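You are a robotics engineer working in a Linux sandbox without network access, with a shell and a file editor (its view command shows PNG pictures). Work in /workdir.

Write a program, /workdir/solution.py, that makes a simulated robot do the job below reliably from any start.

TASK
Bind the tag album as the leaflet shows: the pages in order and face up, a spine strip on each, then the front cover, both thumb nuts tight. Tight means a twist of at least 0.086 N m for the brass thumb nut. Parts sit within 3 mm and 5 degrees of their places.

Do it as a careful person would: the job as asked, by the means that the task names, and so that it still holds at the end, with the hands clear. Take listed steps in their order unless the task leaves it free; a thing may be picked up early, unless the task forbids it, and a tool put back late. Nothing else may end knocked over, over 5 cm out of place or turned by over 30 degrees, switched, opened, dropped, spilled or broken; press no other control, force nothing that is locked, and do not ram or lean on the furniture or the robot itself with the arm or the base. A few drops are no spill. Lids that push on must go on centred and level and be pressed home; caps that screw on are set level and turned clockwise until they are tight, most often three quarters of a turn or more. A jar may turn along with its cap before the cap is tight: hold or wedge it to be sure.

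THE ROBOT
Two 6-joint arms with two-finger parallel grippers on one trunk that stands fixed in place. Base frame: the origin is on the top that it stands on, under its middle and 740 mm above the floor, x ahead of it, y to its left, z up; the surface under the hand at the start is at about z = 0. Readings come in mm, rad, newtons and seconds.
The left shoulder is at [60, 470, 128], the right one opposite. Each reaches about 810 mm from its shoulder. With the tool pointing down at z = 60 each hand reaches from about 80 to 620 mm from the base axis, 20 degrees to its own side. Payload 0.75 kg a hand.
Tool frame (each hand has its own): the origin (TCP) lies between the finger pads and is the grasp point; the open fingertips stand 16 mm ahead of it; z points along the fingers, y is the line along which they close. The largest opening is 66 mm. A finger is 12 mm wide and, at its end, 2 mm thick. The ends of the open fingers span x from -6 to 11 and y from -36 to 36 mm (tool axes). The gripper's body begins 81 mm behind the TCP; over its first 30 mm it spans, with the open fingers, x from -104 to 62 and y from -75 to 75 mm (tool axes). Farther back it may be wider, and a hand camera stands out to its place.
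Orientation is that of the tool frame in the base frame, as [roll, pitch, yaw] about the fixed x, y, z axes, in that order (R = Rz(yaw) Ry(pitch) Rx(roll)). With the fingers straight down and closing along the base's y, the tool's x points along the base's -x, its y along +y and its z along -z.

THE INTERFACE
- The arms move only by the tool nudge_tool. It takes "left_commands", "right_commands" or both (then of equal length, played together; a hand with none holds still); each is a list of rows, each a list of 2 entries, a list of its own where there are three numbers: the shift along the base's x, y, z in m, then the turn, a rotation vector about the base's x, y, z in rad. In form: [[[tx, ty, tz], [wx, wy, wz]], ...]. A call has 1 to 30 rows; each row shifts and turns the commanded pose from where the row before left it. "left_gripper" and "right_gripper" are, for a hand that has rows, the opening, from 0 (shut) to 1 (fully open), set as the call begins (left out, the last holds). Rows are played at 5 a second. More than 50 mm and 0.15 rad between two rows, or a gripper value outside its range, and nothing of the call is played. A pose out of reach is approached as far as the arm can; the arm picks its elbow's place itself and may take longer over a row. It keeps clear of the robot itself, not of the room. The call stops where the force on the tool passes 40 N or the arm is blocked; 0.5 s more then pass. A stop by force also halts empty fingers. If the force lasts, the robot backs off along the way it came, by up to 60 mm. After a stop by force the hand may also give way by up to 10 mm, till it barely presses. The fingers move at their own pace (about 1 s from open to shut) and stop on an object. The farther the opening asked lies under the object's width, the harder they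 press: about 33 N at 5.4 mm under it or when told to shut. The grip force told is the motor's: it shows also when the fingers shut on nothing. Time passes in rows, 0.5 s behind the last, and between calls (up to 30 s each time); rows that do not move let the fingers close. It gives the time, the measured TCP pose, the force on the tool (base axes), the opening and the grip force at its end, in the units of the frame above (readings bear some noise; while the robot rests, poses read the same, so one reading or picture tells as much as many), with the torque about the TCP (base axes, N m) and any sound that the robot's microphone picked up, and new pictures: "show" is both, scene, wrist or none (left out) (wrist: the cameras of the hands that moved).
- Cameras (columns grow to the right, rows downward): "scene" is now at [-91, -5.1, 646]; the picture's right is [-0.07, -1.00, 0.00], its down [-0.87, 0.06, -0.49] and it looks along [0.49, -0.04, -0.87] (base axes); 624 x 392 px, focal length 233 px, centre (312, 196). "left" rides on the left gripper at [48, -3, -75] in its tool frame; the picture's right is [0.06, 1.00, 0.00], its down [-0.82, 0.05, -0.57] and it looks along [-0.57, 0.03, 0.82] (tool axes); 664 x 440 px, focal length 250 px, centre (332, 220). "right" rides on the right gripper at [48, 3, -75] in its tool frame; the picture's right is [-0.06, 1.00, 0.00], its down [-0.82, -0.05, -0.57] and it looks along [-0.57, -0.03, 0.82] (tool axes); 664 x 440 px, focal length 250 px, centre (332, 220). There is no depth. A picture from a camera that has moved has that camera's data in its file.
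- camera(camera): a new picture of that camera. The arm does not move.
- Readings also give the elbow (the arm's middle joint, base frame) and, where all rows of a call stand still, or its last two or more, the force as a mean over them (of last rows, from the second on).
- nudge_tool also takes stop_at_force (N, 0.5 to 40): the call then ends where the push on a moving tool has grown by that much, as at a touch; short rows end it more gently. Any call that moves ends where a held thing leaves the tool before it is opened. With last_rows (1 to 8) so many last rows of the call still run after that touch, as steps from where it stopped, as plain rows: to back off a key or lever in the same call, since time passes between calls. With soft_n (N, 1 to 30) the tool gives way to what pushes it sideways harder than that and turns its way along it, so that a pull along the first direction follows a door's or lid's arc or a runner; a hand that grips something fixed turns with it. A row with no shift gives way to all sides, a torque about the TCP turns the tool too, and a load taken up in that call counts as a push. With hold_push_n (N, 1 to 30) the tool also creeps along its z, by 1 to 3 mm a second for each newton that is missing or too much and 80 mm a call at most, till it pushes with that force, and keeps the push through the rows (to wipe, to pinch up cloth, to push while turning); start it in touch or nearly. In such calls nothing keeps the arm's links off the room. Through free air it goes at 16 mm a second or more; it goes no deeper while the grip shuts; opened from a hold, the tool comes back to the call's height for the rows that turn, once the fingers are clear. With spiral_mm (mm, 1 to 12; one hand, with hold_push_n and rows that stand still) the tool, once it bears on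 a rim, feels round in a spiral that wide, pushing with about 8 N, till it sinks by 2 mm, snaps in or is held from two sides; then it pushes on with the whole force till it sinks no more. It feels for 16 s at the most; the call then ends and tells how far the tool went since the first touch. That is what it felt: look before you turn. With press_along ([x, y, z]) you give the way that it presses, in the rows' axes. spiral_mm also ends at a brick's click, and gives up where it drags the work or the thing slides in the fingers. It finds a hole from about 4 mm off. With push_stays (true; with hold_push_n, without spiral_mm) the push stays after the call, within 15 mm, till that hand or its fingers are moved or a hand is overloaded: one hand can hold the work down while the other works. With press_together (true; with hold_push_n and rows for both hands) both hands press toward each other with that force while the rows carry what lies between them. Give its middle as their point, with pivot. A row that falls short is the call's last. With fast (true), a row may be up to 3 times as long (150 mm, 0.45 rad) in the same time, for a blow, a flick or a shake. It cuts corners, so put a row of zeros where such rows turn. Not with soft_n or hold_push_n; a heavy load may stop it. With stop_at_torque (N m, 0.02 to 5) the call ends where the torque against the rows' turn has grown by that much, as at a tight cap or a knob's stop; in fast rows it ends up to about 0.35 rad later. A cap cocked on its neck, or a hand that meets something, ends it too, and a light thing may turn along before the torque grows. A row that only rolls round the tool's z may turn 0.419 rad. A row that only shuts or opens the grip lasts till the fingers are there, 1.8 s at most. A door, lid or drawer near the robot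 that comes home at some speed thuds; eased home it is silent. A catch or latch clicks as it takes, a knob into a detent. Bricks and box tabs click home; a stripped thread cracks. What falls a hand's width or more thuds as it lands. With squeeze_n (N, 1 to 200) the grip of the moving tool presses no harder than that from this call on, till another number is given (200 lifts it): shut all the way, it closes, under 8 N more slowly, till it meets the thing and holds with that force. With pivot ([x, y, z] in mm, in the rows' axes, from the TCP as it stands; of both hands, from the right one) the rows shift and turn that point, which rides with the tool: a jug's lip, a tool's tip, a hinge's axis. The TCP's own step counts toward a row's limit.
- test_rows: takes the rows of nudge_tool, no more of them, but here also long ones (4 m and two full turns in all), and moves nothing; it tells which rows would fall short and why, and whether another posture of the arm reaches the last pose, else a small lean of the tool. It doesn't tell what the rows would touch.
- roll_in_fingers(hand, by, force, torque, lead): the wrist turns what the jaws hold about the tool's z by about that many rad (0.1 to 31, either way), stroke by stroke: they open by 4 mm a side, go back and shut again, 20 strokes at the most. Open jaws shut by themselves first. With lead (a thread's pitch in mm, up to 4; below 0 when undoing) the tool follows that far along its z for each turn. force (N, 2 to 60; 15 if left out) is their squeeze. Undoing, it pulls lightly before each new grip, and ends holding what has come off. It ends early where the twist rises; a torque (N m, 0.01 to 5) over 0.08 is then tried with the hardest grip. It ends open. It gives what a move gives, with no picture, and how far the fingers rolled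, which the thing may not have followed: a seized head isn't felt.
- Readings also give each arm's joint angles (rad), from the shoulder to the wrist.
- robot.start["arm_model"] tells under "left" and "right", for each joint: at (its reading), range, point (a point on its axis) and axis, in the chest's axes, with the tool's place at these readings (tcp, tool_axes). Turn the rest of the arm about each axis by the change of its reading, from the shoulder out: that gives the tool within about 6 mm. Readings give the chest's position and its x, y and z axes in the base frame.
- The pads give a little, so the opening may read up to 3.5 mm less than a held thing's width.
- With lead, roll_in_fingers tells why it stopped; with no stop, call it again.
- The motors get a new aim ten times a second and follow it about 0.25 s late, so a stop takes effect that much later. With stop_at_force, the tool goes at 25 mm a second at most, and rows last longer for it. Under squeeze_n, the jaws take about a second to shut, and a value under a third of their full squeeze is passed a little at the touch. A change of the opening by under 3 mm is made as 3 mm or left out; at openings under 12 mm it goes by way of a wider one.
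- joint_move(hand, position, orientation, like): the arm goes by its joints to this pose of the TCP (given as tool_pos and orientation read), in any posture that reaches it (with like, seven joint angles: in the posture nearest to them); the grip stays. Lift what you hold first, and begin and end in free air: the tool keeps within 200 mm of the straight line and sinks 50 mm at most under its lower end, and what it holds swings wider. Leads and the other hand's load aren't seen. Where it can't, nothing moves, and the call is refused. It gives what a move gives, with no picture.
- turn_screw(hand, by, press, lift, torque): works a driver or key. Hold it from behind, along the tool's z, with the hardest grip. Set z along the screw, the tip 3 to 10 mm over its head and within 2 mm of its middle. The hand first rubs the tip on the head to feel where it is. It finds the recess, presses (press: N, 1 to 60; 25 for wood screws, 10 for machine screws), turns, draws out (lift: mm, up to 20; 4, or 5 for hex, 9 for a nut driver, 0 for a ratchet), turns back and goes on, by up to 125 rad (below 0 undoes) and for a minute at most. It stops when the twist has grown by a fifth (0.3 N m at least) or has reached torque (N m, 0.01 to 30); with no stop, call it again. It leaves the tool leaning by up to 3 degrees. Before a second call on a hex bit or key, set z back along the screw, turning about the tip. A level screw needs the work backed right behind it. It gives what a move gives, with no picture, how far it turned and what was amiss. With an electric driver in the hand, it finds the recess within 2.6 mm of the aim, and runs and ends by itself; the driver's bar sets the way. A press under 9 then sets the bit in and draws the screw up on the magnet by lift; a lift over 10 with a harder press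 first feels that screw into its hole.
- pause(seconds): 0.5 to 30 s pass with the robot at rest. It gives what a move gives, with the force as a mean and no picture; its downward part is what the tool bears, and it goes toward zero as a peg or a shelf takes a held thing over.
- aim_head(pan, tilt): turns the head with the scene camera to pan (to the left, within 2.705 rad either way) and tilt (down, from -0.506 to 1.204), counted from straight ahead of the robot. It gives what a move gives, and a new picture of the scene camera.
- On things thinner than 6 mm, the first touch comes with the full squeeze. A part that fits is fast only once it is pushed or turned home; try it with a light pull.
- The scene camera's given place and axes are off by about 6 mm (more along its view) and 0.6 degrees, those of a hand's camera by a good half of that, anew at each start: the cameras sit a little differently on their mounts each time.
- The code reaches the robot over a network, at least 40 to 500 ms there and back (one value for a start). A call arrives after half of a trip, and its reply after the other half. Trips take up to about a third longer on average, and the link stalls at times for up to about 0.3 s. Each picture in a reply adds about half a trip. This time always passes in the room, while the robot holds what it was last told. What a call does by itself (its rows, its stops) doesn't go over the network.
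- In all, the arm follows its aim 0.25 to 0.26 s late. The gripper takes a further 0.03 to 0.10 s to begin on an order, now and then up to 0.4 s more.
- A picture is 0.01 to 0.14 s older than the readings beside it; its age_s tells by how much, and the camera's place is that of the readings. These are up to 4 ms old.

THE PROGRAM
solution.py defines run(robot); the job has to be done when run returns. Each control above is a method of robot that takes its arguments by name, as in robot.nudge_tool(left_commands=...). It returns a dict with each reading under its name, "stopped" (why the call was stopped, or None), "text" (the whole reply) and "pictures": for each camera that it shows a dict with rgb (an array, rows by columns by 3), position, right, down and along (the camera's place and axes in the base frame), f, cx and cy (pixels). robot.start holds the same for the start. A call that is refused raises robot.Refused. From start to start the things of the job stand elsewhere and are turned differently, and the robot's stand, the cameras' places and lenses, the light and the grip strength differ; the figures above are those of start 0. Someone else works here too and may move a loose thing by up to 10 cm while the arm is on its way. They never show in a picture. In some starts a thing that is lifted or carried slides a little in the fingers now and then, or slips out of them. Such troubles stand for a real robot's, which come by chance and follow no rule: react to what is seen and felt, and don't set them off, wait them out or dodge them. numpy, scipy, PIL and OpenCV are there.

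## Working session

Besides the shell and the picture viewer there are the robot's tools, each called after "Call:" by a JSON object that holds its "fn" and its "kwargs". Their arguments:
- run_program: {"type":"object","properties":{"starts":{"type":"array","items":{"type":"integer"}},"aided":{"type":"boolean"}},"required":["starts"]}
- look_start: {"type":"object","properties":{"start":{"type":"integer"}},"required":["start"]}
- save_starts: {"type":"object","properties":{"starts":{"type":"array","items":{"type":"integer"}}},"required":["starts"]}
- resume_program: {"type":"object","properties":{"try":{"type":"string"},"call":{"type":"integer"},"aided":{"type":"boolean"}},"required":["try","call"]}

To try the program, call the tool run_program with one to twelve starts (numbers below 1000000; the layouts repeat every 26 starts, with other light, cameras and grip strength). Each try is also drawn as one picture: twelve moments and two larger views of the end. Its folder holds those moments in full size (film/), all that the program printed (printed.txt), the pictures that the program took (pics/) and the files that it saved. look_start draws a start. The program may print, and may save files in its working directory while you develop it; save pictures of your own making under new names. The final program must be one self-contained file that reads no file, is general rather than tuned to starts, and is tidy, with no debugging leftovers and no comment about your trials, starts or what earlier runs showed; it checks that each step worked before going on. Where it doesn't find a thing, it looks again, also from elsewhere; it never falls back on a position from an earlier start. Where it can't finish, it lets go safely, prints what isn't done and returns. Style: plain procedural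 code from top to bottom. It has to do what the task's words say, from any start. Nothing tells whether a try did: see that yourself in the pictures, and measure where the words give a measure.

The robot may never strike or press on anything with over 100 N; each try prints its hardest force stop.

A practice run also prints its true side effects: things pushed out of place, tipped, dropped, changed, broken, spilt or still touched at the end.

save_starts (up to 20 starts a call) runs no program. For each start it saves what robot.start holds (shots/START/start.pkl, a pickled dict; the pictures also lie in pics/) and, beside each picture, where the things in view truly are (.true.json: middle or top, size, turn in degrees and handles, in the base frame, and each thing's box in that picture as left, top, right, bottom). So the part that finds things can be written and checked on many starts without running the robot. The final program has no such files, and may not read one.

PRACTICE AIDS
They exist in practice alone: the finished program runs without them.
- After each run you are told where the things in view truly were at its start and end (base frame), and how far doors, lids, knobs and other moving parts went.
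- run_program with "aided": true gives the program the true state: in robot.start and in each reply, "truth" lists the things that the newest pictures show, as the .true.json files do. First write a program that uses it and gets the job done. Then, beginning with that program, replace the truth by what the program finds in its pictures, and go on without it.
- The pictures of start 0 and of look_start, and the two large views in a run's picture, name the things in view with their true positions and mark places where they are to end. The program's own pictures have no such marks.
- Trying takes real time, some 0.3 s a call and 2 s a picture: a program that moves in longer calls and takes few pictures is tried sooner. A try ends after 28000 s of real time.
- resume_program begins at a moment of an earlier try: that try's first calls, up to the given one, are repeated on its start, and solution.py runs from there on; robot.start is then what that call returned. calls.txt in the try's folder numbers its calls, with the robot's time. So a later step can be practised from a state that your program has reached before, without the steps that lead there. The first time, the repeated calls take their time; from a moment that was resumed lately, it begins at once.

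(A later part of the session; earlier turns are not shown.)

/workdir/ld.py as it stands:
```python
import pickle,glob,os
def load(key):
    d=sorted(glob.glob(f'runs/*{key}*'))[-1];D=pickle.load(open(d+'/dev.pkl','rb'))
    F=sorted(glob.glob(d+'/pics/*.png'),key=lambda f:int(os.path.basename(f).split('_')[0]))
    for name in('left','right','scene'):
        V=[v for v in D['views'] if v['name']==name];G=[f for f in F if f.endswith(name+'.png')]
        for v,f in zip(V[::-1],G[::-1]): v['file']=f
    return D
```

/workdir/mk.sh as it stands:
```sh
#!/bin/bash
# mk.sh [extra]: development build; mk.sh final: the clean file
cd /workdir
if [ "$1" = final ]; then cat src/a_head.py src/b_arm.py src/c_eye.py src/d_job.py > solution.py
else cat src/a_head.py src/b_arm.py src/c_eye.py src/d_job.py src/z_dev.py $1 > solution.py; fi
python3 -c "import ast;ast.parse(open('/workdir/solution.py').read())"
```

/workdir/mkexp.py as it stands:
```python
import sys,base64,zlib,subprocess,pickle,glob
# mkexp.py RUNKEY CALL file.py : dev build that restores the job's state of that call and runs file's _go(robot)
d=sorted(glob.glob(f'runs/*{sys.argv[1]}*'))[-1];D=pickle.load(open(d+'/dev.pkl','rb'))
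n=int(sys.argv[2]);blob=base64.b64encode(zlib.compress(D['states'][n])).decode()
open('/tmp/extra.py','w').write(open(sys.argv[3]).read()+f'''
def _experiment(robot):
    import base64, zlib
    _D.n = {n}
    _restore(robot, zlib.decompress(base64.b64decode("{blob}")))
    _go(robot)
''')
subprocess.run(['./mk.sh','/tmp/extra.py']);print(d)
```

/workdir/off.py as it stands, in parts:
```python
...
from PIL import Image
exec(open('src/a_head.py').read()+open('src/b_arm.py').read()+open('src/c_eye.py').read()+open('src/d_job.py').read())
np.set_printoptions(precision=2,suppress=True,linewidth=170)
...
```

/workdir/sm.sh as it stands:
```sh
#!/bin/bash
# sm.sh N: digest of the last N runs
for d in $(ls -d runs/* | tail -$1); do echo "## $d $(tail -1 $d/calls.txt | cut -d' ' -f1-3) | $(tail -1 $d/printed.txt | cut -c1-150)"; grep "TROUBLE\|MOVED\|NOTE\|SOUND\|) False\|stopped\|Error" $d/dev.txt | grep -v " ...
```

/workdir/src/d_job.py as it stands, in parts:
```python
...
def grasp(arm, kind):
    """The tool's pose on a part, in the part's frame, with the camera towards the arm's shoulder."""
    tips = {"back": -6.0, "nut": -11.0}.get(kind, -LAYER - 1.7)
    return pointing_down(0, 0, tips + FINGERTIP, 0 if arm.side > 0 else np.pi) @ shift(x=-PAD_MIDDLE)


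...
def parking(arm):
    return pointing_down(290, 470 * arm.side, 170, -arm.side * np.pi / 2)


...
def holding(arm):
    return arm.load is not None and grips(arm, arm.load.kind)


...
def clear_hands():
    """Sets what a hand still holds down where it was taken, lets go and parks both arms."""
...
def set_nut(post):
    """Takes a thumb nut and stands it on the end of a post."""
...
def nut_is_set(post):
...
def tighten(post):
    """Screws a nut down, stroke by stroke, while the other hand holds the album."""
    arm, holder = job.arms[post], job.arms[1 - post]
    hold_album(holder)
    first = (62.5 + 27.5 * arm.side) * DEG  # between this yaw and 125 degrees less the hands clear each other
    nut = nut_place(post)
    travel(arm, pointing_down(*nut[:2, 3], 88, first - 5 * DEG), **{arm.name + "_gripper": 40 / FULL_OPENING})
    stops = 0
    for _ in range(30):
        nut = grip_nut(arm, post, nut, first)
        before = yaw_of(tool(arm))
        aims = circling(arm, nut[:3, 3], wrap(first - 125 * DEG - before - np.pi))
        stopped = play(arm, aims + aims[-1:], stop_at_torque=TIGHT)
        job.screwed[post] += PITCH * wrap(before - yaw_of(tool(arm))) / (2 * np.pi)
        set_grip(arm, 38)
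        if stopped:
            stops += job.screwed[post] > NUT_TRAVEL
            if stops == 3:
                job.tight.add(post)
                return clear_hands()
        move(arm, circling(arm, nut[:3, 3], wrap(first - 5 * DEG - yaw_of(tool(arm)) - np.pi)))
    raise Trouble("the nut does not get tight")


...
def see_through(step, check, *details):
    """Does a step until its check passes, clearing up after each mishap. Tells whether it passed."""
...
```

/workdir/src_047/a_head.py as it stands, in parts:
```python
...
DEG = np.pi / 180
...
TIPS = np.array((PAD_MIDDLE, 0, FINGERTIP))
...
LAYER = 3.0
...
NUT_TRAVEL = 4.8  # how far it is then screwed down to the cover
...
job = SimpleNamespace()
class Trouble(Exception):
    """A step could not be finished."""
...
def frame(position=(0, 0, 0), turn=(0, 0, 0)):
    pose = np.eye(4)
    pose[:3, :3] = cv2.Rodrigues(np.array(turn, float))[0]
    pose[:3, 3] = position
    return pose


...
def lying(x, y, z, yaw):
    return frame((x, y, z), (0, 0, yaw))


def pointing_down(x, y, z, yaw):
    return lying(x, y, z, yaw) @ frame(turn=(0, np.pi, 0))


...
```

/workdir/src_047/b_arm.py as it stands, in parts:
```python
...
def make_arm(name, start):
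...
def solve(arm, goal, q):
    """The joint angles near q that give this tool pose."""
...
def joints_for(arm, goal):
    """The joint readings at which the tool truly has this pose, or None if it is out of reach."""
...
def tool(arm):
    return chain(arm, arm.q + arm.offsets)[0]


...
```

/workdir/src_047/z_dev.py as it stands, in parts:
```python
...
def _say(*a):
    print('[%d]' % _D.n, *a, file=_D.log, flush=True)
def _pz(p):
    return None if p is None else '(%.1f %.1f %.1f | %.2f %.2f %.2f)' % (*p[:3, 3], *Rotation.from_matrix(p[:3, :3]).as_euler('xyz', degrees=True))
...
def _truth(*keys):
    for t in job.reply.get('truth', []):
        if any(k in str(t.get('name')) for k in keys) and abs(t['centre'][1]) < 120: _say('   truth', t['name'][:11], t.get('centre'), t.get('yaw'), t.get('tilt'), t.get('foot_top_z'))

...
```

```bash
cd /workdir; python3 - <<'E'
p='src/d_job.py'
s=open(p).read()
old='''        if stopped:
            stops += job.screwed[post] > NUT_TRAVEL
            if stops == 3:
                job.tight.add(post)
                return clear_hands()
'''
new='''        stops += "torque" in (stopped or "") and job.screwed[post] > NUT_TRAVEL
        if stops == 3:
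            job.tight.add(post)
            return clear_hands()
'''
assert old in s
s=s.replace(old,new)
open(p,'w').write(s)
E
grep "== " runs/049_start18/dev.txt; cat src/e5.py
cat > src/e9.py <<'E'
import random as _rd
_S = SimpleNamespace(n=0, rows=None, key=None)
_play0 = play
def play(arm, aims, **o):
    if arm.load is not None and arm.load.kind == 'nut' and _S.n < 6 and holding(arm) and (len(aims) > 1 and not o or 'show' in o):
        if _S.key != _S.n: _S.key, _S.rows = _S.n, (8, 22, 30, 38, 45, 999)[_S.n]
        _S.rows -= len(aims)
        if _S.rows < 0 or 'show' in o:
            _S.n += 1
            _play0(arm, aims[:max(1, len(aims) + _S.rows)])
            _play0(arm, [arm.aim] * 2, squeeze_n=200, **{arm.name + '_gripper': min(1, (arm.opening + 12) / 66)})
            _play0(arm, [arm.aim] * 2, show='both', **{arm.name + '_gripper': 0.0})
            _say('DROP', arm.load.kind, _pz(tool(arm)), [(t['centre'], t.get('tilt')) for t in job.reply.get('truth', []) if 'nut' in t['name']])
            raise Trouble('dropped')
    return _play0(arm, aims, **o)
def _go(robot):
    _say(see_through(set_nut, nut_is_set, 1))
E
```

```text
[1] == set_up_album []
[71] == bind [teal page 0]
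[120] == bind [strip 1]
[162] == bind [cream page 2]
[203] == bind [strip 3]
[242] == bind [red page 4]
[282] == bind [strip 5]
[322] == bind [blue page 6]
[374] == bind [strip 7]
[416] == bind [cover 8]
[457] == set_nut [1]
[493] == tighten [1]
[683] == set_nut [0]
[722] == tighten [0]
def _go(robot):
    job.bound = 9
    _say(see_through(tighten, nut_is_tight, 1))
    _say(see_through(set_nut, nut_is_set, 0))
    _say(see_through(tighten, nut_is_tight, 0))
    clear_hands()
```

```bash
cd /workdir; python3 mkexp.py 049_start18 457 src/e9.py
```

```text
runs/049_start18
```

Call:
{"fn": "resume_program", "kwargs": {"try": "runs/049_start18", "call": 457, "aided": true}}

```text
start 18: the program ran to its end; ended at 1303 s after 257 calls; force stops 0; side effects: none; picture: runs/050_start18/film.png
truly, at the start (base frame, mm): album back with two posts middle [374.0, -50.0, 23.0], turned -81.0 degrees; black spine strip middle [282.0, -400.0, 16.0], turned -90.0 degrees; teal tag page middle [390.0, 144.0, 17.0], turned -90.0 degrees; black spine strip middle [324.0, -400.0, 16.0], turned -90.0 degrees; cream tag page middle [304.0, 304.0, 17.0], turned -90.0 degrees; black spine strip middle [366.0, -400.0, 16.0], turned -90.0 degrees; red tag page middle [390.0, 304.0, 17.0], turned -90.0 degrees; black spine strip middle [408.0, -400.0, 16.0], turned -90.0 degrees; blue tag page middle [304.0, 144.0, 17.0], turned -90.0 degrees; album front cover middle [388.0, -240.0, 16.0], turned -90.0 degrees; brass thumb nut middle [297.0, -208.0, 13.0], turned -90.0 degrees; brass thumb nut middle [293.0, -262.0, 13.0], turned -100.0 degrees; album parts board middle [345.0, -320.0, 7.0], turned -90.0 degrees; tag page board middle [347.0, 224.0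, 7.0], turned -90.0 degrees; tag album leaflet middle [587.0, -108.0, 133.0], turned -87.0 degrees; napkin middle [300.0, -603.0, 20.0], its own corners [[291.0, -515.0, 1.0], [278.0, -585.0, 6.0], [290.0, -707.0, 1.0], [381.0, -543.0, 1.0]], 24% lying open
truly, at the end (base frame, mm): album back with two posts middle [144.0, -3.0, 23.0], turned -88.0 degrees; teal tag page middle [144.0, -3.0, 12.0], turned -88.0 degrees; cream tag page middle [144.0, -3.0, 18.0], turned -87.0 degrees; red tag page middle [145.0, -2.0, 24.0], turned -88.0 degrees; blue tag page middle [144.0, -3.0, 30.0], turned -88.0 degrees; album front cover middle [144.0, -3.0, 35.0], turned -88.0 degrees; brass thumb nut middle [163.0, -44.0, 48.0], turned -102.0 degrees; brass thumb nut middle [207.0, -54.0, 7.0], turned -86.0 degrees; rumpled yellow t-shirt middle [290.0, 524.0, 28.0], its own corners (two of the hem, then the upper outer ends) [[227.0, 542.0, 2.0], [256.0, 455.0, 2.0], [286.0, 428.0, 1.0], [246.0, 606.0, 1.0]], the middle of its top edge [389.0, 503.0, 2.0], 20% lying open; tag page board middle [347.0, 224.0, 7.0], turned -90.0 degrees; album parts board middle [344.0, -320.0, 7.0], turned -90.0 degrees; pad of kraft card middle [645.0, 520.0, 9.0], turned -83.0 degrees; tag album leaflet middle [587.0, -108.0, 133.0], turned -87.0 degrees
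trying again: dropped
trying again: dropped
trying again: dropped
trying again: dropped
trying again: dropped
trying again: dropped
```

```bash
cd /workdir; grep "DROP\|TROUBLE\|CHECK\|survey\|held\|ASIDE" runs/050_start18/dev.txt | cut -c1-220; ls runs/050_start18/pics | tr '\n' ' '
```

```text
[460] survey nut [(281, -264), (284, -213), (287, 417), (200, 498), (227, 462), (377, 540)]
[479] DROP nut (292.7 -245.2 80.0 | 179.28 0.17 -86.05) [([297.0, -208.0, 13.0], 0), ([287.0, -255.0, 13.0], 0)]
[479] go TROUBLE dropped
[479] set_nut TROUBLE dropped
[487] CHECK (1,) False (148.2 3.8 9.0 | 0.00 0.00 -87.37)
[511] DROP nut (183.1 -45.6 82.5 | 179.61 -0.43 -87.72) [([296.0, -208.0, 13.0], 0), ([207.0, -54.0, 7.0], 180)]
[511] go TROUBLE dropped
[511] set_nut TROUBLE dropped
[519] CHECK (1,) False (148.3 4.1 9.0 | 0.00 0.00 -87.45)
[550] DROP nut (165.2 -9.3 73.4 | 179.83 -0.27 -87.09) [([162.0, -20.0, 43.0], 1), ([207.0, -54.0, 7.0], 180)]
[550] step_down TROUBLE dropped
[550] descend TROUBLE dropped
[550] set_nut TROUBLE dropped
[559] CHECK (1,) False (148.2 3.9 9.0 | 0.00 0.00 -87.48)
[587] DROP nut (165.9 -10.5 70.8 | 179.93 -0.68 -87.37) [([163.0, -17.0, 43.0], 1), ([207.0, -54.0, 7.0], 180)]
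[587] hand_view TROUBLE dropped
[587] look_in_hand TROUBLE dropped
[587] set_nut TROUBLE dropped
[596] CHECK (1,) False (148.1 4.0 9.0 | 0.00 0.00 -87.58)
[624] DROP nut (165.8 -9.4 71.6 | -179.68 -0.41 -87.49) [([163.0, -19.0, 43.0], 1), ([207.0, -54.0, 7.0], 180)]
[624] hand_view TROUBLE dropped
[624] look_in_hand TROUBLE dropped
[624] set_nut TROUBLE dropped
[633] CHECK (1,) False (147.7 4.2 9.0 | 0.00 0.00 -87.56)
[665] DROP nut (165.0 -8.9 71.5 | -179.51 -0.24 -87.21) [([163.0, -17.0, 43.0], 1), ([207.0, -54.0, 7.0], 180)]
[665] hand_view TROUBLE dropped
[665] look_in_hand TROUBLE dropped
[665] set_nut TROUBLE dropped
[674] CHECK (1,) False (148.2 3.9 9.0 | 0.00 0.00 -87.56)
[697]   held nut (1.0 -0.1 4.5 | 178.20 -1.80 -0.26) opening 23.4 grip 16.5
[714] CHECK (1,) True (148.1 2.3 9.0 | 0.00 0.00 -88.21)
509_right.json 509_right.png 512_scene.json 512_scene.png 514_right.json 514_right.png 516_right.json 516_right.png 517_right.json 517_right.png 526_right.json 526_right.png 531_right.json 531_right.png 531_scene.json 531_scene.png 537_left.json 537_left.png 539_left.json 539_left.png 543_right.json 543_right.png 545_right.json 545_right.png 546_right.json 546_right.png 559_right.json 559_right.png 564_right.json 564_right.png 564_scene.json 564_scene.png 570_left.json 570_left.png 572_left.json 572_left.png 576_right.json 576_right.png 578_right.json 578_right.png 580_right.json 580_right.png 581_right.json 581_right.png 596_right.json 596_right.png 604_right.json 604_right.png 604_scene.json 604_scene.png 611_left.json 611_left.png 613_left.json 613_left.png 617_right.json 617_right.png 619_right.json 619_right.png 620_right.json 620_right.png 632_right.json 632_right.png 642_right.json 642_right.png 642_scene.json 642_scene.png 649_left.json 649_left.png 651_left.json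 651_left.png 655_right.json 655_right.png 657_right.json 657_right.png 658_right.json 658_right.png 669_right.json 669_right.png 680_right.json 680_right.png 680_scene.json 680_scene.png 687_left.json 687_left.png 689_left.json 689_left.png 693_right.json 693_right.png 695_right.json 695_right.png 696_right.json 696_right.png 710_right.json 710_right.png 722_right.json 722_right.png 722_scene.json 722_scene.png 729_left.json 729_left.png 731_left.json 731_left.png 735_right.json 735_right.png 737_right.json 737_right.png 738_right.json 738_right.png 746_right.json 746_right.png 755_right.json 755_right.png 772_right.json 772_right.png 
```

```bash
cd /workdir; grep -n "^\[5[12][0-9]\]" runs/050_start18/dev.txt | grep -v "fit" | cut -c1-200 | head -50; python3 sh.py 050_start18 521,523,524,525 1 2; python3 - <<'E'
import pickle
D=pickle.load(open('/workdir/runs/050_start18/dev.pkl','rb'))
print([(v['n'],v['name']) for v in D['views']][:30])
E
```

```text
41:[511] DROP nut (183.1 -45.6 82.5 | 179.61 -0.43 -87.72) [([296.0, -208.0, 13.0], 0), ([207.0, -54.0, 7.0], 180)]
42:[511] go TROUBLE dropped
43:[511] set_nut TROUBLE dropped
44:[514] == regain_album []
47:[519] CHECK (1,) False (148.3 4.1 9.0 | 0.00 0.00 -87.45)
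48:[519] == set_nut [1]
52:[523]   nut [(168.1 -41.6 44.9 | -0.52 -0.88 -97.74) 0.26]
56:[523]   nut [(202.9 -56.7 49.3 | -0.25 0.57 -99.38) 0.38]
60:[525]   nut [(303.1 -201.7 20.4 | 0.89 0.51 -75.30) 1.00]
64:[525]   nut [(303.2 -200.9 19.0 | 0.34 0.45 -75.16) 1.00]
68:[527]   nut [(302.7 -201.7 20.5 | 0.36 0.29 -75.08) 0.96]
72:[527]   nut [(302.6 -201.3 19.0 | 0.06 0.36 -75.06) 0.99]
[(460, 'scene'), (462, 'right'), (464, 'right'), (465, 'right'), (474, 'right'), (485, 'left'), (487, 'left'), (491, 'right'), (493, 'right'), (494, 'right'), (506, 'right'), (517, 'left'), (519, 'left'), (523, 'right'), (525, 'right'), (527, 'right'), (528, 'right'), (542, 'right'), (557, 'left'), (559, 'left'), (563, 'right'), (565, 'right'), (566, 'right'), (577, 'right'), (594, 'left'), (596, 'left'), (600, 'right'), (602, 'right'), (603, 'right'), (614, 'right')]
```

```bash
cd /workdir; python3 - <<'E'
import cv2,numpy as np
a=cv2.imread('runs/050_start18/pics/576_right.png');b=cv2.imread('runs/050_start18/pics/578_right.png');c=cv2.imread('runs/050_start18/pics/564_right.png');d=cv2.imread('runs/050_start18/pics/580_right.png')
cv2.imwrite('pics/m.png',np.vstack([np.hstack([a,b]),np.hstack([c,d])]))
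E
```

```text
(no output)
```

View /workdir/pics/m.png

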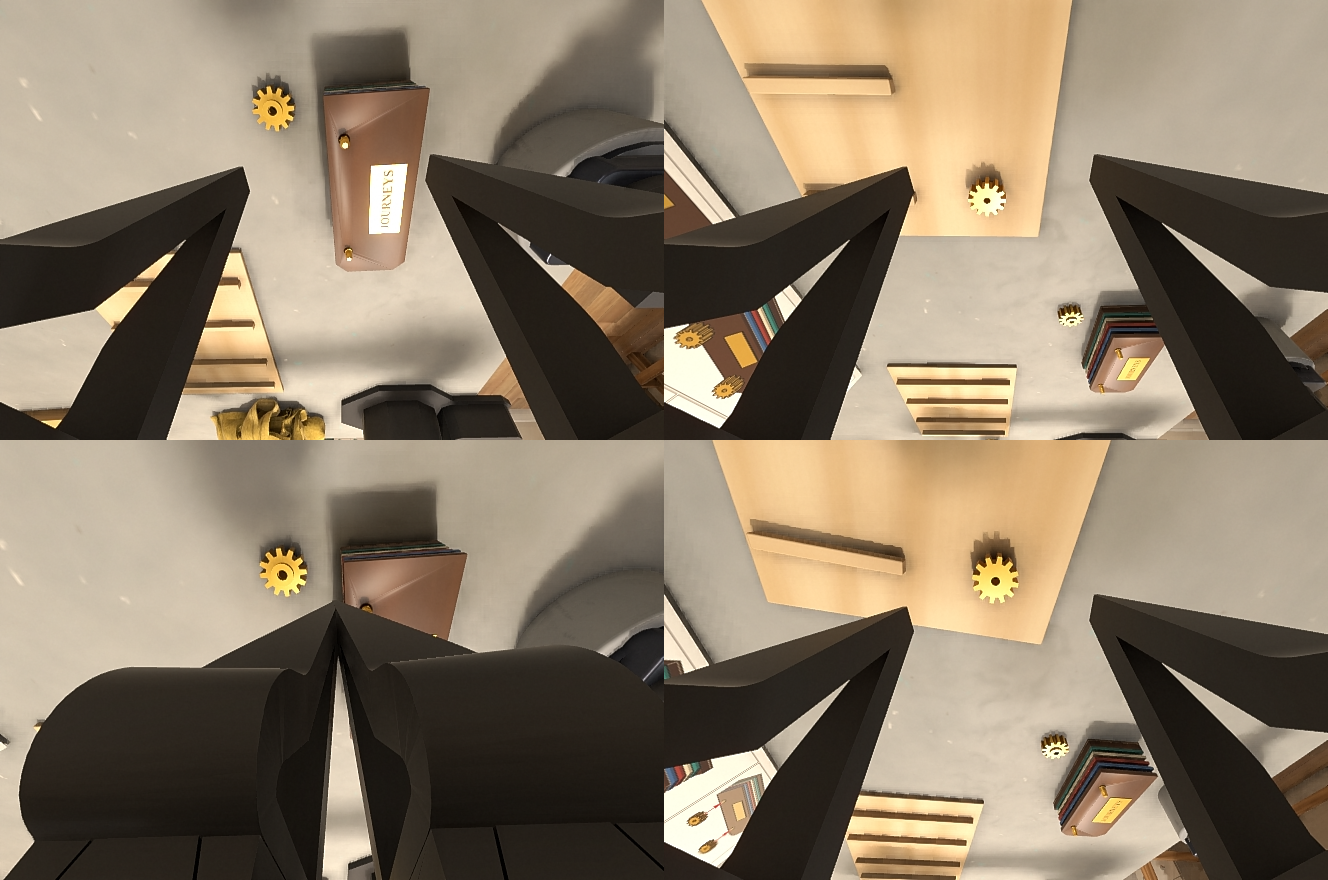

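```bash
cd /workdir; for r in 030_start1 030_start7 032_start8 033_start10 033_start11 045_start14 045_start23 049_start15 049_start16 049_start17 049_start18; do echo "## $r"; grep "  held\|left the tool; the commanded pose is now the measured one $" runs/$r/dev.txt | sed -E 's/opening.*//; s/nudge_tool.*/SLIP/; s/ page//' | awk '{ if ($2=="SLIP") printf("[SLIP] "); else printf("%s %s/%s/%s  ", ($3!=p)?"\n  "$3:"", substr($4,2), $6, $9); p=$3 }'; echo; done | cut -c1-200
```

```text
## 030_start1
[SLIP] 
  teal 3.9/10.2/-0.13   4.0/10.2/-0.09  
  strip 2.3/9.3/0.12   2.2/9.3/0.29  
  cream 2.5/11.6/0.34   2.5/11.6/0.34  
  strip 3.5/10.4/0.29   2.9/10.4/0.80  
  red 2.8/10.4/-0.03   3.0/10.3/0.02  
  strip 4.5/10.6/0.60   4.9/10.6/0.08  
  blue 4.4/10.8/0.18   4.2/10.9/0.13  
  strip 4.0/11.3/0.64   3.8/11.2/1.37   4.0/11.2/1.36   3.7/13.7/1.44  
  cover 2.3/9.7/-0.27   1.5/10.0/0.02  
  nut 2.5/2.2/-1.63  
## 030_start7
[SLIP] 
  teal 3.0/10.7/0.35   2.6/10.8/0.20  
  strip 3.2/9.0/-1.16   2.6/9.0/-0.84  
  cream 3.7/11.2/0.15   4.0/11.2/0.28  
  strip 3.8/9.5/-0.89   2.8/9.6/-0.13  [SLIP] [SLIP] [SLIP] [SLIP] [SLIP] 
  red 3.6/13.1/-0.35   3.6/13.1/-0.32  
  strip 4.5/8.8/-0.23   4.0/9.1/0.01  
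  blue 3.4/9.3/0.14   3.0/9.4/-0.02  
  strip 3.9/11.3/0.11   3.5/11.0/0.39  [SLIP] 
  cover 1.3/12.3/1.11   1.2/12.5/1.06  
  nut 3.8/3.3/-1.58  
## 032_start8

  teal 3.0/12.1/0.54  [SLIP] 
  strip 2.4/12.3/-0.03   2.4/12.0/0.29  
  cream 2.7/11.8/0.19   2.8/11.7/0.23  
  strip 2.3/10.3/0.11   2.2/10.2/0.26  
  red 3.7/10.8/-0.04   3.5/10.9/-0.19  
  strip 3.7/10.8/0.11   3.0/11.0/0.32  
  blue 3.0/11.1/0.30   2.6/11.2/0.15  
  strip 4.6/11.1/0.55   5.1/11.0/0.14  
  cover 2.4/9.0/-0.22   1.9/9.1/3.26   2.4/9.0/3.06   2.3/9.0/3.09  
  nut 3.5/4.1/-0.23   3.0/2.9/-0.63  
## 033_start10

  teal 2.6/10.0/0.16   2.7/10.1/0.20  
  strip 3.2/12.6/-0.19   3.2/12.9/-0.07  [SLIP] 
## 033_start11

  teal 1.7/12.0/-0.02  
  strip 3.3/10.4/-0.27   3.7/10.1/-0.45  
  cream 1.5/11.9/0.76   1.3/12.0/0.68  
  strip 2.6/8.1/-0.18   4.1/13.6/-0.55   3.7/13.4/0.25  
  red 2.8/11.4/0.42  
## 045_start14
[SLIP] 
  teal 1.9/10.8/-0.18   2.1/10.8/-0.95  
  strip 3.9/8.5/-0.44   3.9/8.5/-0.51  
  cream 1.7/9.3/0.31   1.9/8.5/5.23   1.8/8.5/5.18   1.7/8.0/10.82  
  strip 3.4/11.3/0.21   3.4/11.3/0.71  [SLIP] 
  red 3.4/10.2/0.01   3.2/10.4/-0.02   2.1/11.0/-1.00   2.3/11.2/-1.10   2.4/11.0/-1.17   2.8/5.5/-1.03   2.3/4.0/-1.15  [SLIP] 
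  red 3.9/10.9/-0.12   3.8/12.1/0.97   2.9/11.2/-0.09   2.8/5.9/-0.38   2.8/5.8/-0.42  [SLIP] [SLIP] 
  red 3.5/10.7/-0.24   3.3/10.8/-0.01  
  strip 3.4/8.2/0.03   3.4/7.8/0.45  
  blue 1.6/9.7/0.24   1.2/9.8/1.90  
  strip 4.7/9.6/0.15   4.1/10.1/0.10  
  cover 2.8/10.0/-0.46   2.6/10.0/1.83  
  nut 3.8/4.3/-1.17   3.6/4.5/-0.39  
## 045_start23

  teal 2.8/9.7/0.74   3.1/9.6/0.82  
  strip 3.8/8.2/-0.44   3.3/8.4/-0.15  
  cream 3.0/11.2/0.77   2.8/11.3/0.35  
  strip 2.3/7.9/-0.71   1.7/8.0/-1.31  
  red 3.5/11.4/0.19   3.7/11.4/0.30  
  strip 4.6/8.6/0.31   4.7/8.5/0.22  
  blue 2.9/9.2/0.78   2.7/9.3/0.69  
  strip 3.1/7.3/-0.86   2.7/7.1/-0.43  
  cover 3.2/10.0/-0.74   2.5/10.2/-1.26  
  nut 4.4/5.1/-1.13   2.4/4.7/-0.12  
## 049_start15
[SLIP] 
  teal 2.6/14.0/-0.38   2.6/14.0/-0.42  
  strip 4.1/10.8/-0.64   4.0/10.9/-0.62  
  cream 3.0/10.9/0.33   3.3/10.8/0.44  
  strip 4.2/9.0/-0.48   3.7/9.0/-0.19  
  red 3.2/10.9/0.61   3.0/15.0/-2.19  
  strip 3.4/9.5/-0.29   3.3/9.5/-0.31  
  blue 2.4/9.8/0.86   2.5/9.8/0.91  
  strip 3.4/9.3/-0.42   3.1/9.4/-0.00  
  cover 2.6/11.6/-1.12   2.6/11.7/-1.22  
  nut 2.4/4.4/-1.72   2.7/4.0/-1.10  
## 049_start16

  teal 3.3/10.5/0.38   2.9/10.6/0.28  
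  strip 3.9/9.4/-0.19   3.3/9.6/0.11  
  cream 2.7/10.5/0.42   2.8/10.5/0.50  
  strip 2.8/8.9/-0.55   2.8/8.9/-0.36  [SLIP] 
  red 3.8/12.8/-0.24   3.9/12.8/-0.19  
  strip 3.8/9.0/-0.48   3.6/9.0/-0.20  
  blue 2.3/11.7/0.10   2.3/11.7/0.12  
  strip 3.8/9.6/-0.60   3.2/7.5/1.71   3.8/9.6/-0.98   3.7/7.2/1.62  
  cover 2.0/14.4/-0.05   1.9/14.4/-0.06  
  nut 2.9/4.8/-1.58   2.9/4.2/-1.22  
## 049_start17
[SLIP] 
  teal 3.6/10.5/0.43   3.7/10.5/0.49  
  strip 1.7/11.6/-0.57   1.7/11.5/-0.52  
  cream 3.9/11.2/0.45   3.8/11.2/0.37  
  strip 3.2/11.3/0.05   3.2/11.3/-0.03  
  red 3.2/10.3/0.23   2.8/10.4/0.34  
  strip 2.8/12.0/-0.12   2.8/12.2/-0.35  
  blue 3.0/10.5/0.48   3.0/10.5/0.46  
  strip 2.2/10.6/-0.11   2.3/10.9/-0.64  
  cover 4.5/10.4/-0.49   3.5/10.6/-0.06  
  nut 4.3/5.3/1.70   3.0/5.7/7.86   4.8/6.3/1.48  [SLIP] 
## 049_start18

  teal 2.6/10.2/0.43   2.6/10.2/0.50  
  strip 3.3/10.8/0.05   3.8/10.7/-0.27  
  cream 3.8/10.0/-0.18   3.9/10.0/-0.15  
  strip 3.0/10.1/-0.33   3.0/10.1/-0.33  
  red 2.8/8.8/0.53   2.9/8.9/0.55  
  strip 3.8/11.0/-0.18   4.2/11.0/-0.53  
  blue 3.7/8.1/0.08   3.7/8.1/0.10  
  strip 3.6/10.2/-0.55   3.1/10.1/-0.18  
  cover 3.6/10.7/0.05   3.1/10.9/0.23  
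  nut 3.3/3.1/-1.85   3.7/4.0/-1.31  
```

```bash
cd /workdir; python3 - <<'E'
p='src/d_job.py'
s=open(p).read()
old='''    tips = {"back": -6.0, "nut": -11.0}.get(kind, -LAYER - 1.7)
'''
new='''    tips = {"strip": -5.0, "nut": -11.0}.get(kind, -7.3)
'''
assert old in s
s=s.replace(old,new)
open(p,'w').write(s)
E
./mk.sh
```

```text
(no output)
```

Call:
{"fn": "run_program", "kwargs": {"starts": [19,20,21,22]}}

```text
start 19: the program ran to its end; ended at 1726 s after 939 calls; force stops 0; side effects: none; picture: runs/051_start19/film.png
truly, at the start (base frame, mm): album back with two posts middle [305.0, -74.0, 23.0], turned -63.0 degrees; black spine strip middle [285.0, -403.0, 16.0], turned -96.0 degrees; teal tag page middle [389.0, 129.0, 17.0], turned -86.0 degrees; black spine strip middle [327.0, -407.0, 16.0], turned -96.0 degrees; cream tag page middle [294.0, 283.0, 17.0], turned -86.0 degrees; black spine strip middle [369.0, -411.0, 16.0], turned -96.0 degrees; red tag page middle [379.0, 289.0, 17.0], turned -86.0 degrees; black spine strip middle [411.0, -415.0, 16.0], turned -96.0 degrees; blue tag page middle [303.0, 124.0, 17.0], turned -86.0 degrees; album front cover middle [406.0, -254.0, 16.0], turned -96.0 degrees; brass thumb nut middle [319.0, -213.0, 13.0], turned -96.0 degrees; brass thumb nut middle [301.0, -264.0, 13.0], turned 1.0 degrees; tag page board middle [341.0, 206.0, 7.0], turned -86.0 degrees; tag album leaflet middle [610.0, 44.0, 133.0], turned -100.0 degrees; album parts board middle [356.0, -329.0, 7.0], turned -96.0 degrees; napkin middle [300.0, -603.0, 20.0], its own corners [[291.0, -515.0, 1.0], [278.0, -585.0, 6.0], [290.0, -707.0, 1.0], [381.0, -543.0, 1.0]], 24% lying open
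truly, at the end (base frame, mm): album back with two posts middle [156.0, 2.0, 23.0], turned -93.0 degrees; teal tag page middle [156.0, 2.0, 12.0], turned -92.0 degrees; cream tag page middle [156.0, 2.0, 18.0], turned -92.0 degrees; red tag page middle [156.0, 2.0, 24.0], turned -92.0 degrees; blue tag page middle [156.0, 2.0, 30.0], turned -92.0 degrees; album front cover middle [157.0, 2.0, 35.0], turned -93.0 degrees; brass thumb nut middle [175.0, 43.0, 43.0], turned 109.0 degrees; brass thumb nut middle [171.0, -41.0, 43.0], turned -112.0 degrees; rumpled yellow t-shirt middle [290.0, 524.0, 28.0], its own corners (two of the hem, then the upper outer ends) [[227.0, 542.0, 2.0], [256.0, 455.0, 2.0], [286.0, 428.0, 1.0], [246.0, 606.0, 1.0]], the middle of its top edge [389.0, 503.0, 2.0], 20% lying open; napkin middle [300.0, -603.0, 20.0], its own corners [[291.0, -515.0, 1.0], [278.0, -585.0, 6.0], [290.0, -707.0, 1.0], [381.0, -543.0, 1.0]], 24% lying open; album parts board middle [356.0, -329.0, 7.0], turned -96.0 degrees; tag page board middle [341.0, 206.0, 7.0], turned -87.0 degrees; red ribbon reel middle [625.0, -500.0, 12.0], turned -90.0 degrees; pad of kraft card middle [645.0, 520.0, 9.0], turned -83.0 degrees
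The album is bound and both nuts are tight.

start 20: the program ran to its end; ended at 1683 s after 947 calls; force stops 0; side effects: none; picture: runs/051_start20/film.png
truly, at the start (base frame, mm): album back with two posts middle [318.0, 28.0, 23.0], turned 37.0 degrees; black spine strip middle [271.0, -354.0, 16.0], turned -98.0 degrees; teal tag page middle [387.0, 195.0, 17.0], turned -91.0 degrees; black spine strip middle [312.0, -360.0, 16.0], turned -98.0 degrees; cream tag page middle [304.0, 356.0, 17.0], turned -91.0 degrees; black spine strip middle [354.0, -366.0, 16.0], turned -98.0 degrees; red tag page middle [390.0, 355.0, 17.0], turned -91.0 degrees; black spine strip middle [395.0, -372.0, 16.0], turned -98.0 degrees; blue tag page middle [301.0, 196.0, 17.0], turned -91.0 degrees; album front cover middle [398.0, -211.0, 16.0], turned -98.0 degrees; brass thumb nut middle [313.0, -166.0, 13.0], turned -98.0 degrees; brass thumb nut middle [297.0, -222.0, 13.0], turned 68.0 degrees; album parts board middle [344.0, -284.0, 7.0], turned -98.0 degrees; tag page board middle [345.0, 276.0, 7.0], turned -91.0 degrees; tag album leaflet middle [605.0, 93.0, 133.0], turned -81.0 degrees
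truly, at the end (base frame, mm): album back with two posts middle [160.0, -4.0, 23.0], turned -88.0 degrees; teal tag page middle [160.0, -5.0, 12.0], turned -88.0 degrees; cream tag page middle [160.0, -5.0, 18.0], turned -88.0 degrees; red tag page middle [160.0, -5.0, 24.0], turned -88.0 degrees; blue tag page middle [160.0, -5.0, 30.0], turned -88.0 degrees; album front cover middle [160.0, -5.0, 35.0], turned -87.0 degrees; brass thumb nut middle [178.0, -46.0, 43.0], turned 98.0 degrees; brass thumb nut middle [175.0, 38.0, 43.0], turned -112.0 degrees; napkin middle [300.0, -553.0, 20.0], its own corners [[291.0, -465.0, 1.0], [278.0, -535.0, 6.0], [290.0, -657.0, 1.0], [381.0, -493.0, 1.0]], 24% lying open; rumpled yellow t-shirt middle [290.0, 574.0, 28.0], its own corners (two of the hem, then the upper outer ends) [[227.0, 592.0, 2.0], [255.0, 505.0, 2.0], [286.0, 478.0, 1.0], [246.0, 656.0, 1.0]], the middle of its top edge [389.0, 553.0, 2.0], 20% lying open; tag page board middle [345.0, 276.0, 7.0], turned -91.0 degrees; album parts board middle [344.0, -284.0, 7.0], turned -98.0 degrees; red ribbon reel middle [625.0, -450.0, 12.0], turned -90.0 degrees; pad of kraft card middle [645.0, 570.0, 9.0], turned -83.0 degrees
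The album is bound and both nuts are tight.

start 21: the program ran to its end; ended at 1769 s after 933 calls; force stops 0; side effects: none; picture: runs/051_start21/film.png
truly, at the start (base frame, mm): album back with two posts middle [354.0, -115.0, 23.0], turned -73.0 degrees; black spine strip middle [282.0, -450.0, 16.0], turned -90.0 degrees; teal tag page middle [383.0, 94.0, 17.0], turned -92.0 degrees; black spine strip middle [324.0, -450.0, 16.0], turned -90.0 degrees; cream tag page middle [303.0, 258.0, 17.0], turned -92.0 degrees; black spine strip middle [366.0, -450.0, 16.0], turned -90.0 degrees; red tag page middle [389.0, 254.0, 17.0], turned -92.0 degrees; black spine strip middle [408.0, -450.0, 16.0], turned -90.0 degrees; blue tag page middle [297.0, 98.0, 17.0], turned -92.0 degrees; album front cover middle [388.0, -290.0, 16.0], turned -90.0 degrees; brass thumb nut middle [297.0, -258.0, 13.0], turned -90.0 degrees; brass thumb nut middle [297.0, -322.0, 13.0], turned -90.0 degrees; tag page board middle [343.0, 176.0, 7.0], turned -92.0 degrees; album parts board middle [345.0, -370.0, 7.0], turned -90.0 degrees; tag album leaflet middle [615.0, -175.0, 133.0], turned -91.0 degrees
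truly, at the end (base frame, mm): album back with two posts middle [156.0, -1.0, 23.0], turned -90.0 degrees; teal tag page middle [156.0, -1.0, 12.0], turned -90.0 degrees; cream tag page middle [156.0, -1.0, 18.0], turned -90.0 degrees; red tag page middle [156.0, -1.0, 24.0], turned -90.0 degrees; blue tag page middle [156.0, -1.0, 30.0], turned -90.0 degrees; album front cover middle [157.0, -1.0, 35.0], turned -90.0 degrees; brass thumb nut middle [173.0, -43.0, 43.0], turned 117.0 degrees; brass thumb nut middle [173.0, 41.0, 43.0], turned 129.0 degrees; rumpled yellow t-shirt middle [290.0, 474.0, 28.0], its own corners (two of the hem, then the upper outer ends) [[227.0, 492.0, 2.0], [256.0, 405.0, 2.0], [286.0, 378.0, 1.0], [246.0, 556.0, 1.0]], the middle of its top edge [389.0, 453.0, 2.0], 20% lying open; album parts board middle [345.0, -370.0, 7.0], turned -90.0 degrees; napkin middle [300.0, -653.0, 20.0], its own corners [[291.0, -565.0, 1.0], [277.0, -635.0, 6.0], [290.0, -757.0, 1.0], [381.0, -594.0, 1.0]], 24% lying open; tag page board middle [342.0, 176.0, 7.0], turned -92.0 degrees; red ribbon reel middle [625.0, -550.0, 12.0], turned -90.0 degrees; pad of kraft card middle [645.0, 470.0, 9.0], turned -83.0 degrees; tag album leaflet middle [615.0, -175.0, 133.0], turned -91.0 degrees
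The album is bound and both nuts are tight.

start 22: the program ran to its end; ended at 1930 s after 993 calls; force stops 0; side effects: none; picture: runs/051_start22/film.png
truly, at the start (base frame, mm): album back with two posts middle [368.0, -33.0, 23.0], turned 41.0 degrees; black spine strip middle [282.0, -350.0, 16.0], turned -90.0 degrees; teal tag page middle [388.0, 179.0, 17.0], turned -98.0 degrees; black spine strip middle [324.0, -350.0, 16.0], turned -90.0 degrees; cream tag page middle [324.0, 349.0, 17.0], turned -98.0 degrees; black spine strip middle [366.0, -350.0, 16.0], turned -90.0 degrees; red tag page middle [410.0, 338.0, 17.0], turned -98.0 degrees; black spine strip middle [408.0, -350.0, 16.0], turned -90.0 degrees; blue tag page middle [303.0, 191.0, 17.0], turned -98.0 degrees; album front cover middle [388.0, -190.0, 16.0], turned -90.0 degrees; brass thumb nut middle [297.0, -158.0, 13.0], turned -90.0 degrees; brass thumb nut middle [297.0, -222.0, 13.0], turned -90.0 degrees; album parts board middle [345.0, -270.0, 7.0], turned -90.0 degrees; tag page board middle [356.0, 264.0, 7.0], turned -98.0 degrees; tag album leaflet middle [583.0, -65.0, 133.0], turned -91.0 degrees; napkin middle [300.0, -553.0, 20.0], its own corners [[291.0, -465.0, 1.0], [277.0, -535.0, 6.0], [290.0, -657.0, 1.0], [381.0, -494.0, 1.0]], 24% lying open
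truly, at the end (base frame, mm): album back with two posts middle [160.0, -7.0, 23.0], turned -90.0 degrees; teal tag page middle [161.0, -6.0, 12.0], turned -90.0 degrees; cream tag page middle [160.0, -7.0, 18.0], turned -90.0 degrees; red tag page middle [160.0, -6.0, 24.0], turned -90.0 degrees; blue tag page middle [161.0, -7.0, 30.0], turned -89.0 degrees; album front cover middle [161.0, -7.0, 35.0], turned -89.0 degrees; brass thumb nut middle [178.0, -49.0, 43.0], turned 163.0 degrees; brass thumb nut middle [177.0, 35.0, 43.0], turned 143.0 degrees; napkin middle [300.0, -553.0, 20.0], its own corners [[291.0, -465.0, 1.0], [277.0, -535.0, 6.0], [290.0, -657.0, 1.0], [381.0, -494.0, 1.0]], 24% lying open; rumpled yellow t-shirt middle [290.0, 574.0, 28.0], its own corners (two of the hem, then the upper outer ends) [[227.0, 592.0, 2.0], [256.0, 505.0, 2.0], [286.0, 478.0, 1.0], [246.0, 656.0, 1.0]], the middle of its top edge [389.0, 553.0, 2.0], 20% lying open; album parts board middle [348.0, -271.0, 7.0], turned -91.0 degrees; tag page board middle [356.0, 264.0, 7.0], turned -98.0 degrees; red ribbon reel middle [625.0, -450.0, 12.0], turned -90.0 degrees; pad of kraft card middle [645.0, 570.0, 9.0], turned -83.0 degrees; cone of jute string middle [695.0, -610.0, 61.0], turned 90.0 degrees
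The album is bound and both nuts are tight.
```

```bash
cd /workdir; ./sm.sh 4 20; cat > held.sh <<'E'
for r in "$@"; do echo "## $r"; grep "  held\|left the tool; the commanded pose is now the measured one $" $r/dev.txt | sed -E 's/opening.*//; s/nudge_tool.*/SLIP/; s/ page//' | awk '{ if ($2=="SLIP") printf("[SLIP] "); else printf("%s %s/%s  ", ($3!=p)?"| "$3:"", $6, $9); p=$3 }'; echo; done
E
bash held.sh runs/051*; grep -h "stop_at_torque" runs/051_*/dev.txt | cut -c1-100; grep -h "descend" runs/051_*/dev.txt | awk -F'F \\[' '{split($2,a,/[],]/); if (a[3]>12) print}' | cut -c1-150
```

```text
## runs/051_start19 939 1725.6 s | The album is bound and both nuts are tight.
## runs/051_start20 947 1683.4 s | The album is bound and both nuts are tight.
## runs/051_start21 933 1768.7 s | The album is bound and both nuts are tight.
## runs/051_start22 993 1929.7 s | The album is bound and both nuts are tight.
## runs/051_start19
| teal 8.2/0.05   8.2/-0.05  | strip 11.0/-0.19   11.0/-0.35  | cream 7.4/0.34   7.4/0.37  | strip 11.8/-0.01   11.8/0.45  | red 6.5/0.17   6.5/0.21  | strip 9.1/-0.40   9.3/-0.74  | blue 8.1/0.11   8.1/0.10  | strip 8.9/-0.37   8.9/-0.38  | cover 8.3/-0.50   8.2/-0.64  | nut 4.6/-0.94   4.4/-0.48  
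## runs/051_start20
| teal 7.9/0.46   7.9/0.57  | strip 10.3/-0.53   10.4/-0.47  | cream 8.0/0.79   8.0/0.81  | strip 11.7/0.28   11.7/0.12  | red 8.3/0.29   8.4/0.25  | strip 11.2/-0.55   11.2/-0.04  | blue 8.4/0.34   8.5/0.29  | strip 13.6/0.42   12.6/2.15  | cover 8.1/-0.42   8.2/-0.39  | nut 4.4/-0.97   3.5/-0.78  
## runs/051_start21
| teal 7.9/0.26   7.9/0.15  | strip 9.0/-0.90   9.0/-1.11  | cream 8.3/0.63   8.3/0.75  | strip 8.7/-0.18   8.6/-0.05  | red 8.4/0.52   8.5/0.49  | strip 8.0/-0.53   8.0/-0.45  | blue 8.0/0.79   8.0/0.90  | strip 9.2/-0.35   8.5/0.01  | cover 8.4/-0.43   8.5/-0.38  | nut 3.5/-0.47   4.6/-0.93  
## runs/051_start22
| teal 9.8/0.32   9.8/0.23  | strip 11.0/-0.61   11.2/-1.79   11.1/-1.61   11.2/-1.74  | cream 11.0/0.87   11.0/0.90  | strip 6.9/-0.98   6.9/-0.68  | red 12.9/-0.04   13.0/0.08  | strip 7.0/-0.92   7.2/-0.68  | blue 9.8/0.58   9.8/0.60  | strip 6.4/-1.21   6.3/-1.77  | cover 7.1/-0.96   7.3/-0.75  | nut 3.6/-0.76   4.7/0.25   4.7/0.75  
[662] nudge_tool {'stop_at_torque': 0.16} stopped in row 15 (right hand): the torque grew by the amo
[670] nudge_tool {'stop_at_torque': 0.16} stopped in row 3 (right hand): the torque grew by the amou
[676] nudge_tool {'stop_at_torque': 0.16} stopped in row 3 (right hand): the torque grew by the amou
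[909] nudge_tool {'stop_at_torque': 0.16} stopped in row 16 (left hand): the torque grew by the amou
[918] nudge_tool {'stop_at_torque': 0.16} stopped in row 5 (left hand): the torque grew by the amoun
[927] nudge_tool {'stop_at_torque': 0.16} stopped in row 3 (left hand): the torque grew by the amoun
[662] nudge_tool {'stop_at_torque': 0.16} stopped in row 14 (right hand): the torque grew by the amo
[670] nudge_tool {'stop_at_torque': 0.16} stopped in row 10 (right hand): the torque grew by the amo
[680] nudge_tool {'stop_at_torque': 0.16} stopped in row 3 (right hand): the torque grew by the amou
[912] nudge_tool {'stop_at_torque': 0.16} stopped in row 13 (left hand): the torque grew by the amou
[922] nudge_tool {'stop_at_torque': 0.16} stopped in row 2 (left hand): the torque grew by the amoun
[935] nudge_tool {'stop_at_torque': 0.16} stopped in row 3 (left hand): the torque grew by the amoun
[664] nudge_tool {'stop_at_torque': 0.16} stopped in row 17 (right hand): the torque grew by the amo
[672] nudge_tool {'stop_at_torque': 0.16} stopped in row 3 (right hand): the torque grew by the amou
[680] nudge_tool {'stop_at_torque': 0.16} stopped in row 4 (right hand): the torque grew by the amou
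[905] nudge_tool {'stop_at_torque': 0.16} stopped in row 3 (left hand): the torque grew by the amoun
[913] nudge_tool {'stop_at_torque': 0.16} stopped in row 15 (left hand): the torque grew by the amou
[921] nudge_tool {'stop_at_torque': 0.16} stopped in row 3 (left hand): the torque grew by the amoun
[682] nudge_tool {'stop_at_torque': 0.16} stopped in row 17 (right hand): the torque grew by the amo
[691] nudge_tool {'stop_at_torque': 0.16} stopped in row 3 (right hand): the torque grew by the amou
[699] nudge_tool {'stop_at_torque': 0.16} stopped in row 3 (right hand): the torque grew by the amou
[965] nudge_tool {'stop_at_torque': 0.16} stopped in row 6 (left hand): the torque grew by the amoun
[971] nudge_tool {'stop_at_torque': 0.16} stopped in row 3 (left hand): the torque grew by the amoun
[979] nudge_tool {'stop_at_torque': 0.16} stopped in row 3 (left hand): the torque grew by the amoun
```

```bash
cd /workdir; cat > /tmp/fl.py <<'E'
exec(open('/workdir/off.py').read())
start=pickle.load(open('shots/18/start.pkl','rb'))
for name in('left','right'):
    arm=make_arm(name,start); print(arm.limits.T, arm.points[0])
    arm.q=solve(arm,parking(arm),arm.q)
    q0=arm.q
    for spot in ((140,230),(150,160),(160,130)):
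      for yaw in (-90,-72,-60):
        arm.q=q0
        print(name,spot,yaw)
        for leans in((0,35),(0,-20,-30,-40,-45,-50,-55)):
          arm.q=q0
          for lean in leans:
            g=lying(spot[0],spot[1]*arm.side,7,-np.pi/2+(yaw+90)*DEG*arm.side)@pointing_down(0,0,0,np.pi*(arm.side<0))@frame(turn=(0,lean*DEG,0))@frame(-TIPS)
            q=joints_for(arm,g)
            if lean in(35,0,-30,-45,-55):print('  ',lean,q)
            if q is not None: arm.q=q
    break
E
python3 /tmp/fl.py
```

```text
[[-3.05 -1.82  0.03 -3.05 -1.83 -3.05]
 [ 3.05  1.22  3.11  3.05  2.2   3.05]] [ 60.  470.2  79.9]
left (140, 230) -90
   0 [ 1.25 -0.06  2.4  -0.    0.8  -0.32]
   35 [ 1.36  0.35  1.99 -0.12  1.41 -0.16]
   0 [ 1.25 -0.06  2.4  -0.    0.8  -0.32]
   -30 [ 1.04 -0.28  2.77  0.93  0.32 -1.38]
   -45 [ 0.84 -0.22  2.92  1.94  0.53 -2.55]
   -55 [ 0.68 -0.02  3.    2.15  0.86 -2.97]
left (140, 230) -72
   0 [ 1.25 -0.06  2.4   0.    0.8  -0.01]
   35 [ 1.25  0.36  1.97 -0.    1.43 -0.  ]
   0 [ 1.25 -0.06  2.4   0.    0.8  -0.01]
   -30 [ 1.24 -0.32  2.79  0.05  0.14 -0.06]
   -45 [ 1.24 -0.28  2.98 -0.04 -0.34  0.02]
   -55 None
left (140, 230) -60
   0 [ 1.25 -0.06  2.4   0.    0.8   0.2 ]
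   35 [1.18 0.36 1.98 0.08 1.42 0.1 ]
   0 [ 1.25 -0.06  2.4   0.    0.8   0.2 ]
   -30 [ 1.39 -0.3   2.78 -0.8   0.23  1.09]
   -45 [ 1.53 -0.25  2.96 -2.26  0.44  2.66]
   -55 None
left (150, 160) -90
   0 [ 1.29  0.13  2.15 -0.    0.86 -0.28]
   35 [ 1.37  0.53  1.67 -0.12  1.55 -0.17]
   0 [ 1.29  0.13  2.15 -0.    0.86 -0.28]
   -30 [ 1.16 -0.07  2.55  0.85  0.27 -1.2 ]
   -45 [ 1.06 -0.04  2.71  2.16  0.43 -2.59]
   -55 [ 0.98  0.08  2.8   2.41  0.75 -2.92]
left (150, 160) -72
   0 [1.29 0.13 2.15 0.   0.86 0.03]
   35 [1.28 0.54 1.65 0.01 1.57 0.02]
   0 [1.29 0.13 2.15 0.   0.86 0.03]
   -30 [ 1.3  -0.09  2.57 -0.17  0.14  0.21]
   -45 [ 1.32 -0.06  2.75  0.13 -0.33 -0.08]
   -55 [ 1.33  0.05  2.84  0.09 -0.72 -0.03]
left (150, 160) -60
   0 [1.29 0.13 2.15 0.   0.86 0.24]
   35 [1.22 0.53 1.66 0.1  1.55 0.14]
   0 [1.29 0.13 2.15 0.   0.86 0.24]
   -30 [ 1.4  -0.07  2.55 -0.81  0.24  1.1 ]
   -45 [ 1.49 -0.04  2.72 -2.27  0.41  2.64]
   -55 [ 1.56  0.07  2.81 -2.51  0.74  2.95]
left (160, 130) -90
   0 [ 1.29  0.21  2.02 -0.    0.9  -0.28]
   35 [ 1.36  0.61  1.51 -0.12  1.62 -0.18]
   0 [ 1.29  0.21  2.02 -0.    0.9  -0.28]
   -30 [ 1.17  0.02  2.44  0.78  0.28 -1.12]
   -45 [ 1.09  0.04  2.6   2.14  0.4  -2.54]
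   -55 [ 1.03  0.13  2.69  2.42  0.7  -2.88]
left (160, 130) -72
   0 [1.28 0.21 2.02 0.   0.9  0.03]
   35 [1.28 0.62 1.49 0.01 1.64 0.02]
   0 [1.28 0.21 2.02 0.   0.9  0.03]
   -30 [ 1.3   0.    2.46 -0.12  0.16  0.16]
   -45 [ 1.31  0.02  2.64  0.12 -0.3  -0.08]
   -55 [ 1.31  0.11  2.74  0.07 -0.66 -0.03]
left (160, 130) -60
   0 [1.28 0.21 2.02 0.   0.9  0.23]
   35 [1.22 0.62 1.5  0.1  1.63 0.15]
   0 [1.28 0.21 2.02 0.   0.9  0.23]
   -30 [ 1.38  0.01  2.44 -0.73  0.25  1.  ]
   -45 [ 1.45  0.03  2.62 -2.27  0.37  2.6 ]
   -55 [ 1.5   0.12  2.7  -2.53  0.69  2.92]
```

```bash
cd /workdir; tail -2 runs/050_start18/calls.txt; python3 - <<'E'
import pickle
D=pickle.load(open('/workdir/runs/050_start18/dev.pkl','rb'));print(sorted(D['states']))
E
cat > src/e10.py <<'E'
def _go(robot):
    clear_hands()
    try:
        set_nut(0)
    except Trouble as t: _say('failed', t)
    play(job.arms[0], [job.arms[0].aim], show='both'); _truth('nut')
    _say(nut_is_set(0) if not any(a.load for a in job.arms) else 'held')
E
python3 mkexp.py 050_start18 714 src/e10.py
```

```text
713 1302.0 s nudge_tool
714 1302.9 s nudge_tool
[457, 482, 487, 514, 519, 554, 559, 591, 596, 628, 633, 669, 674, 714]
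runs/050_start18
```

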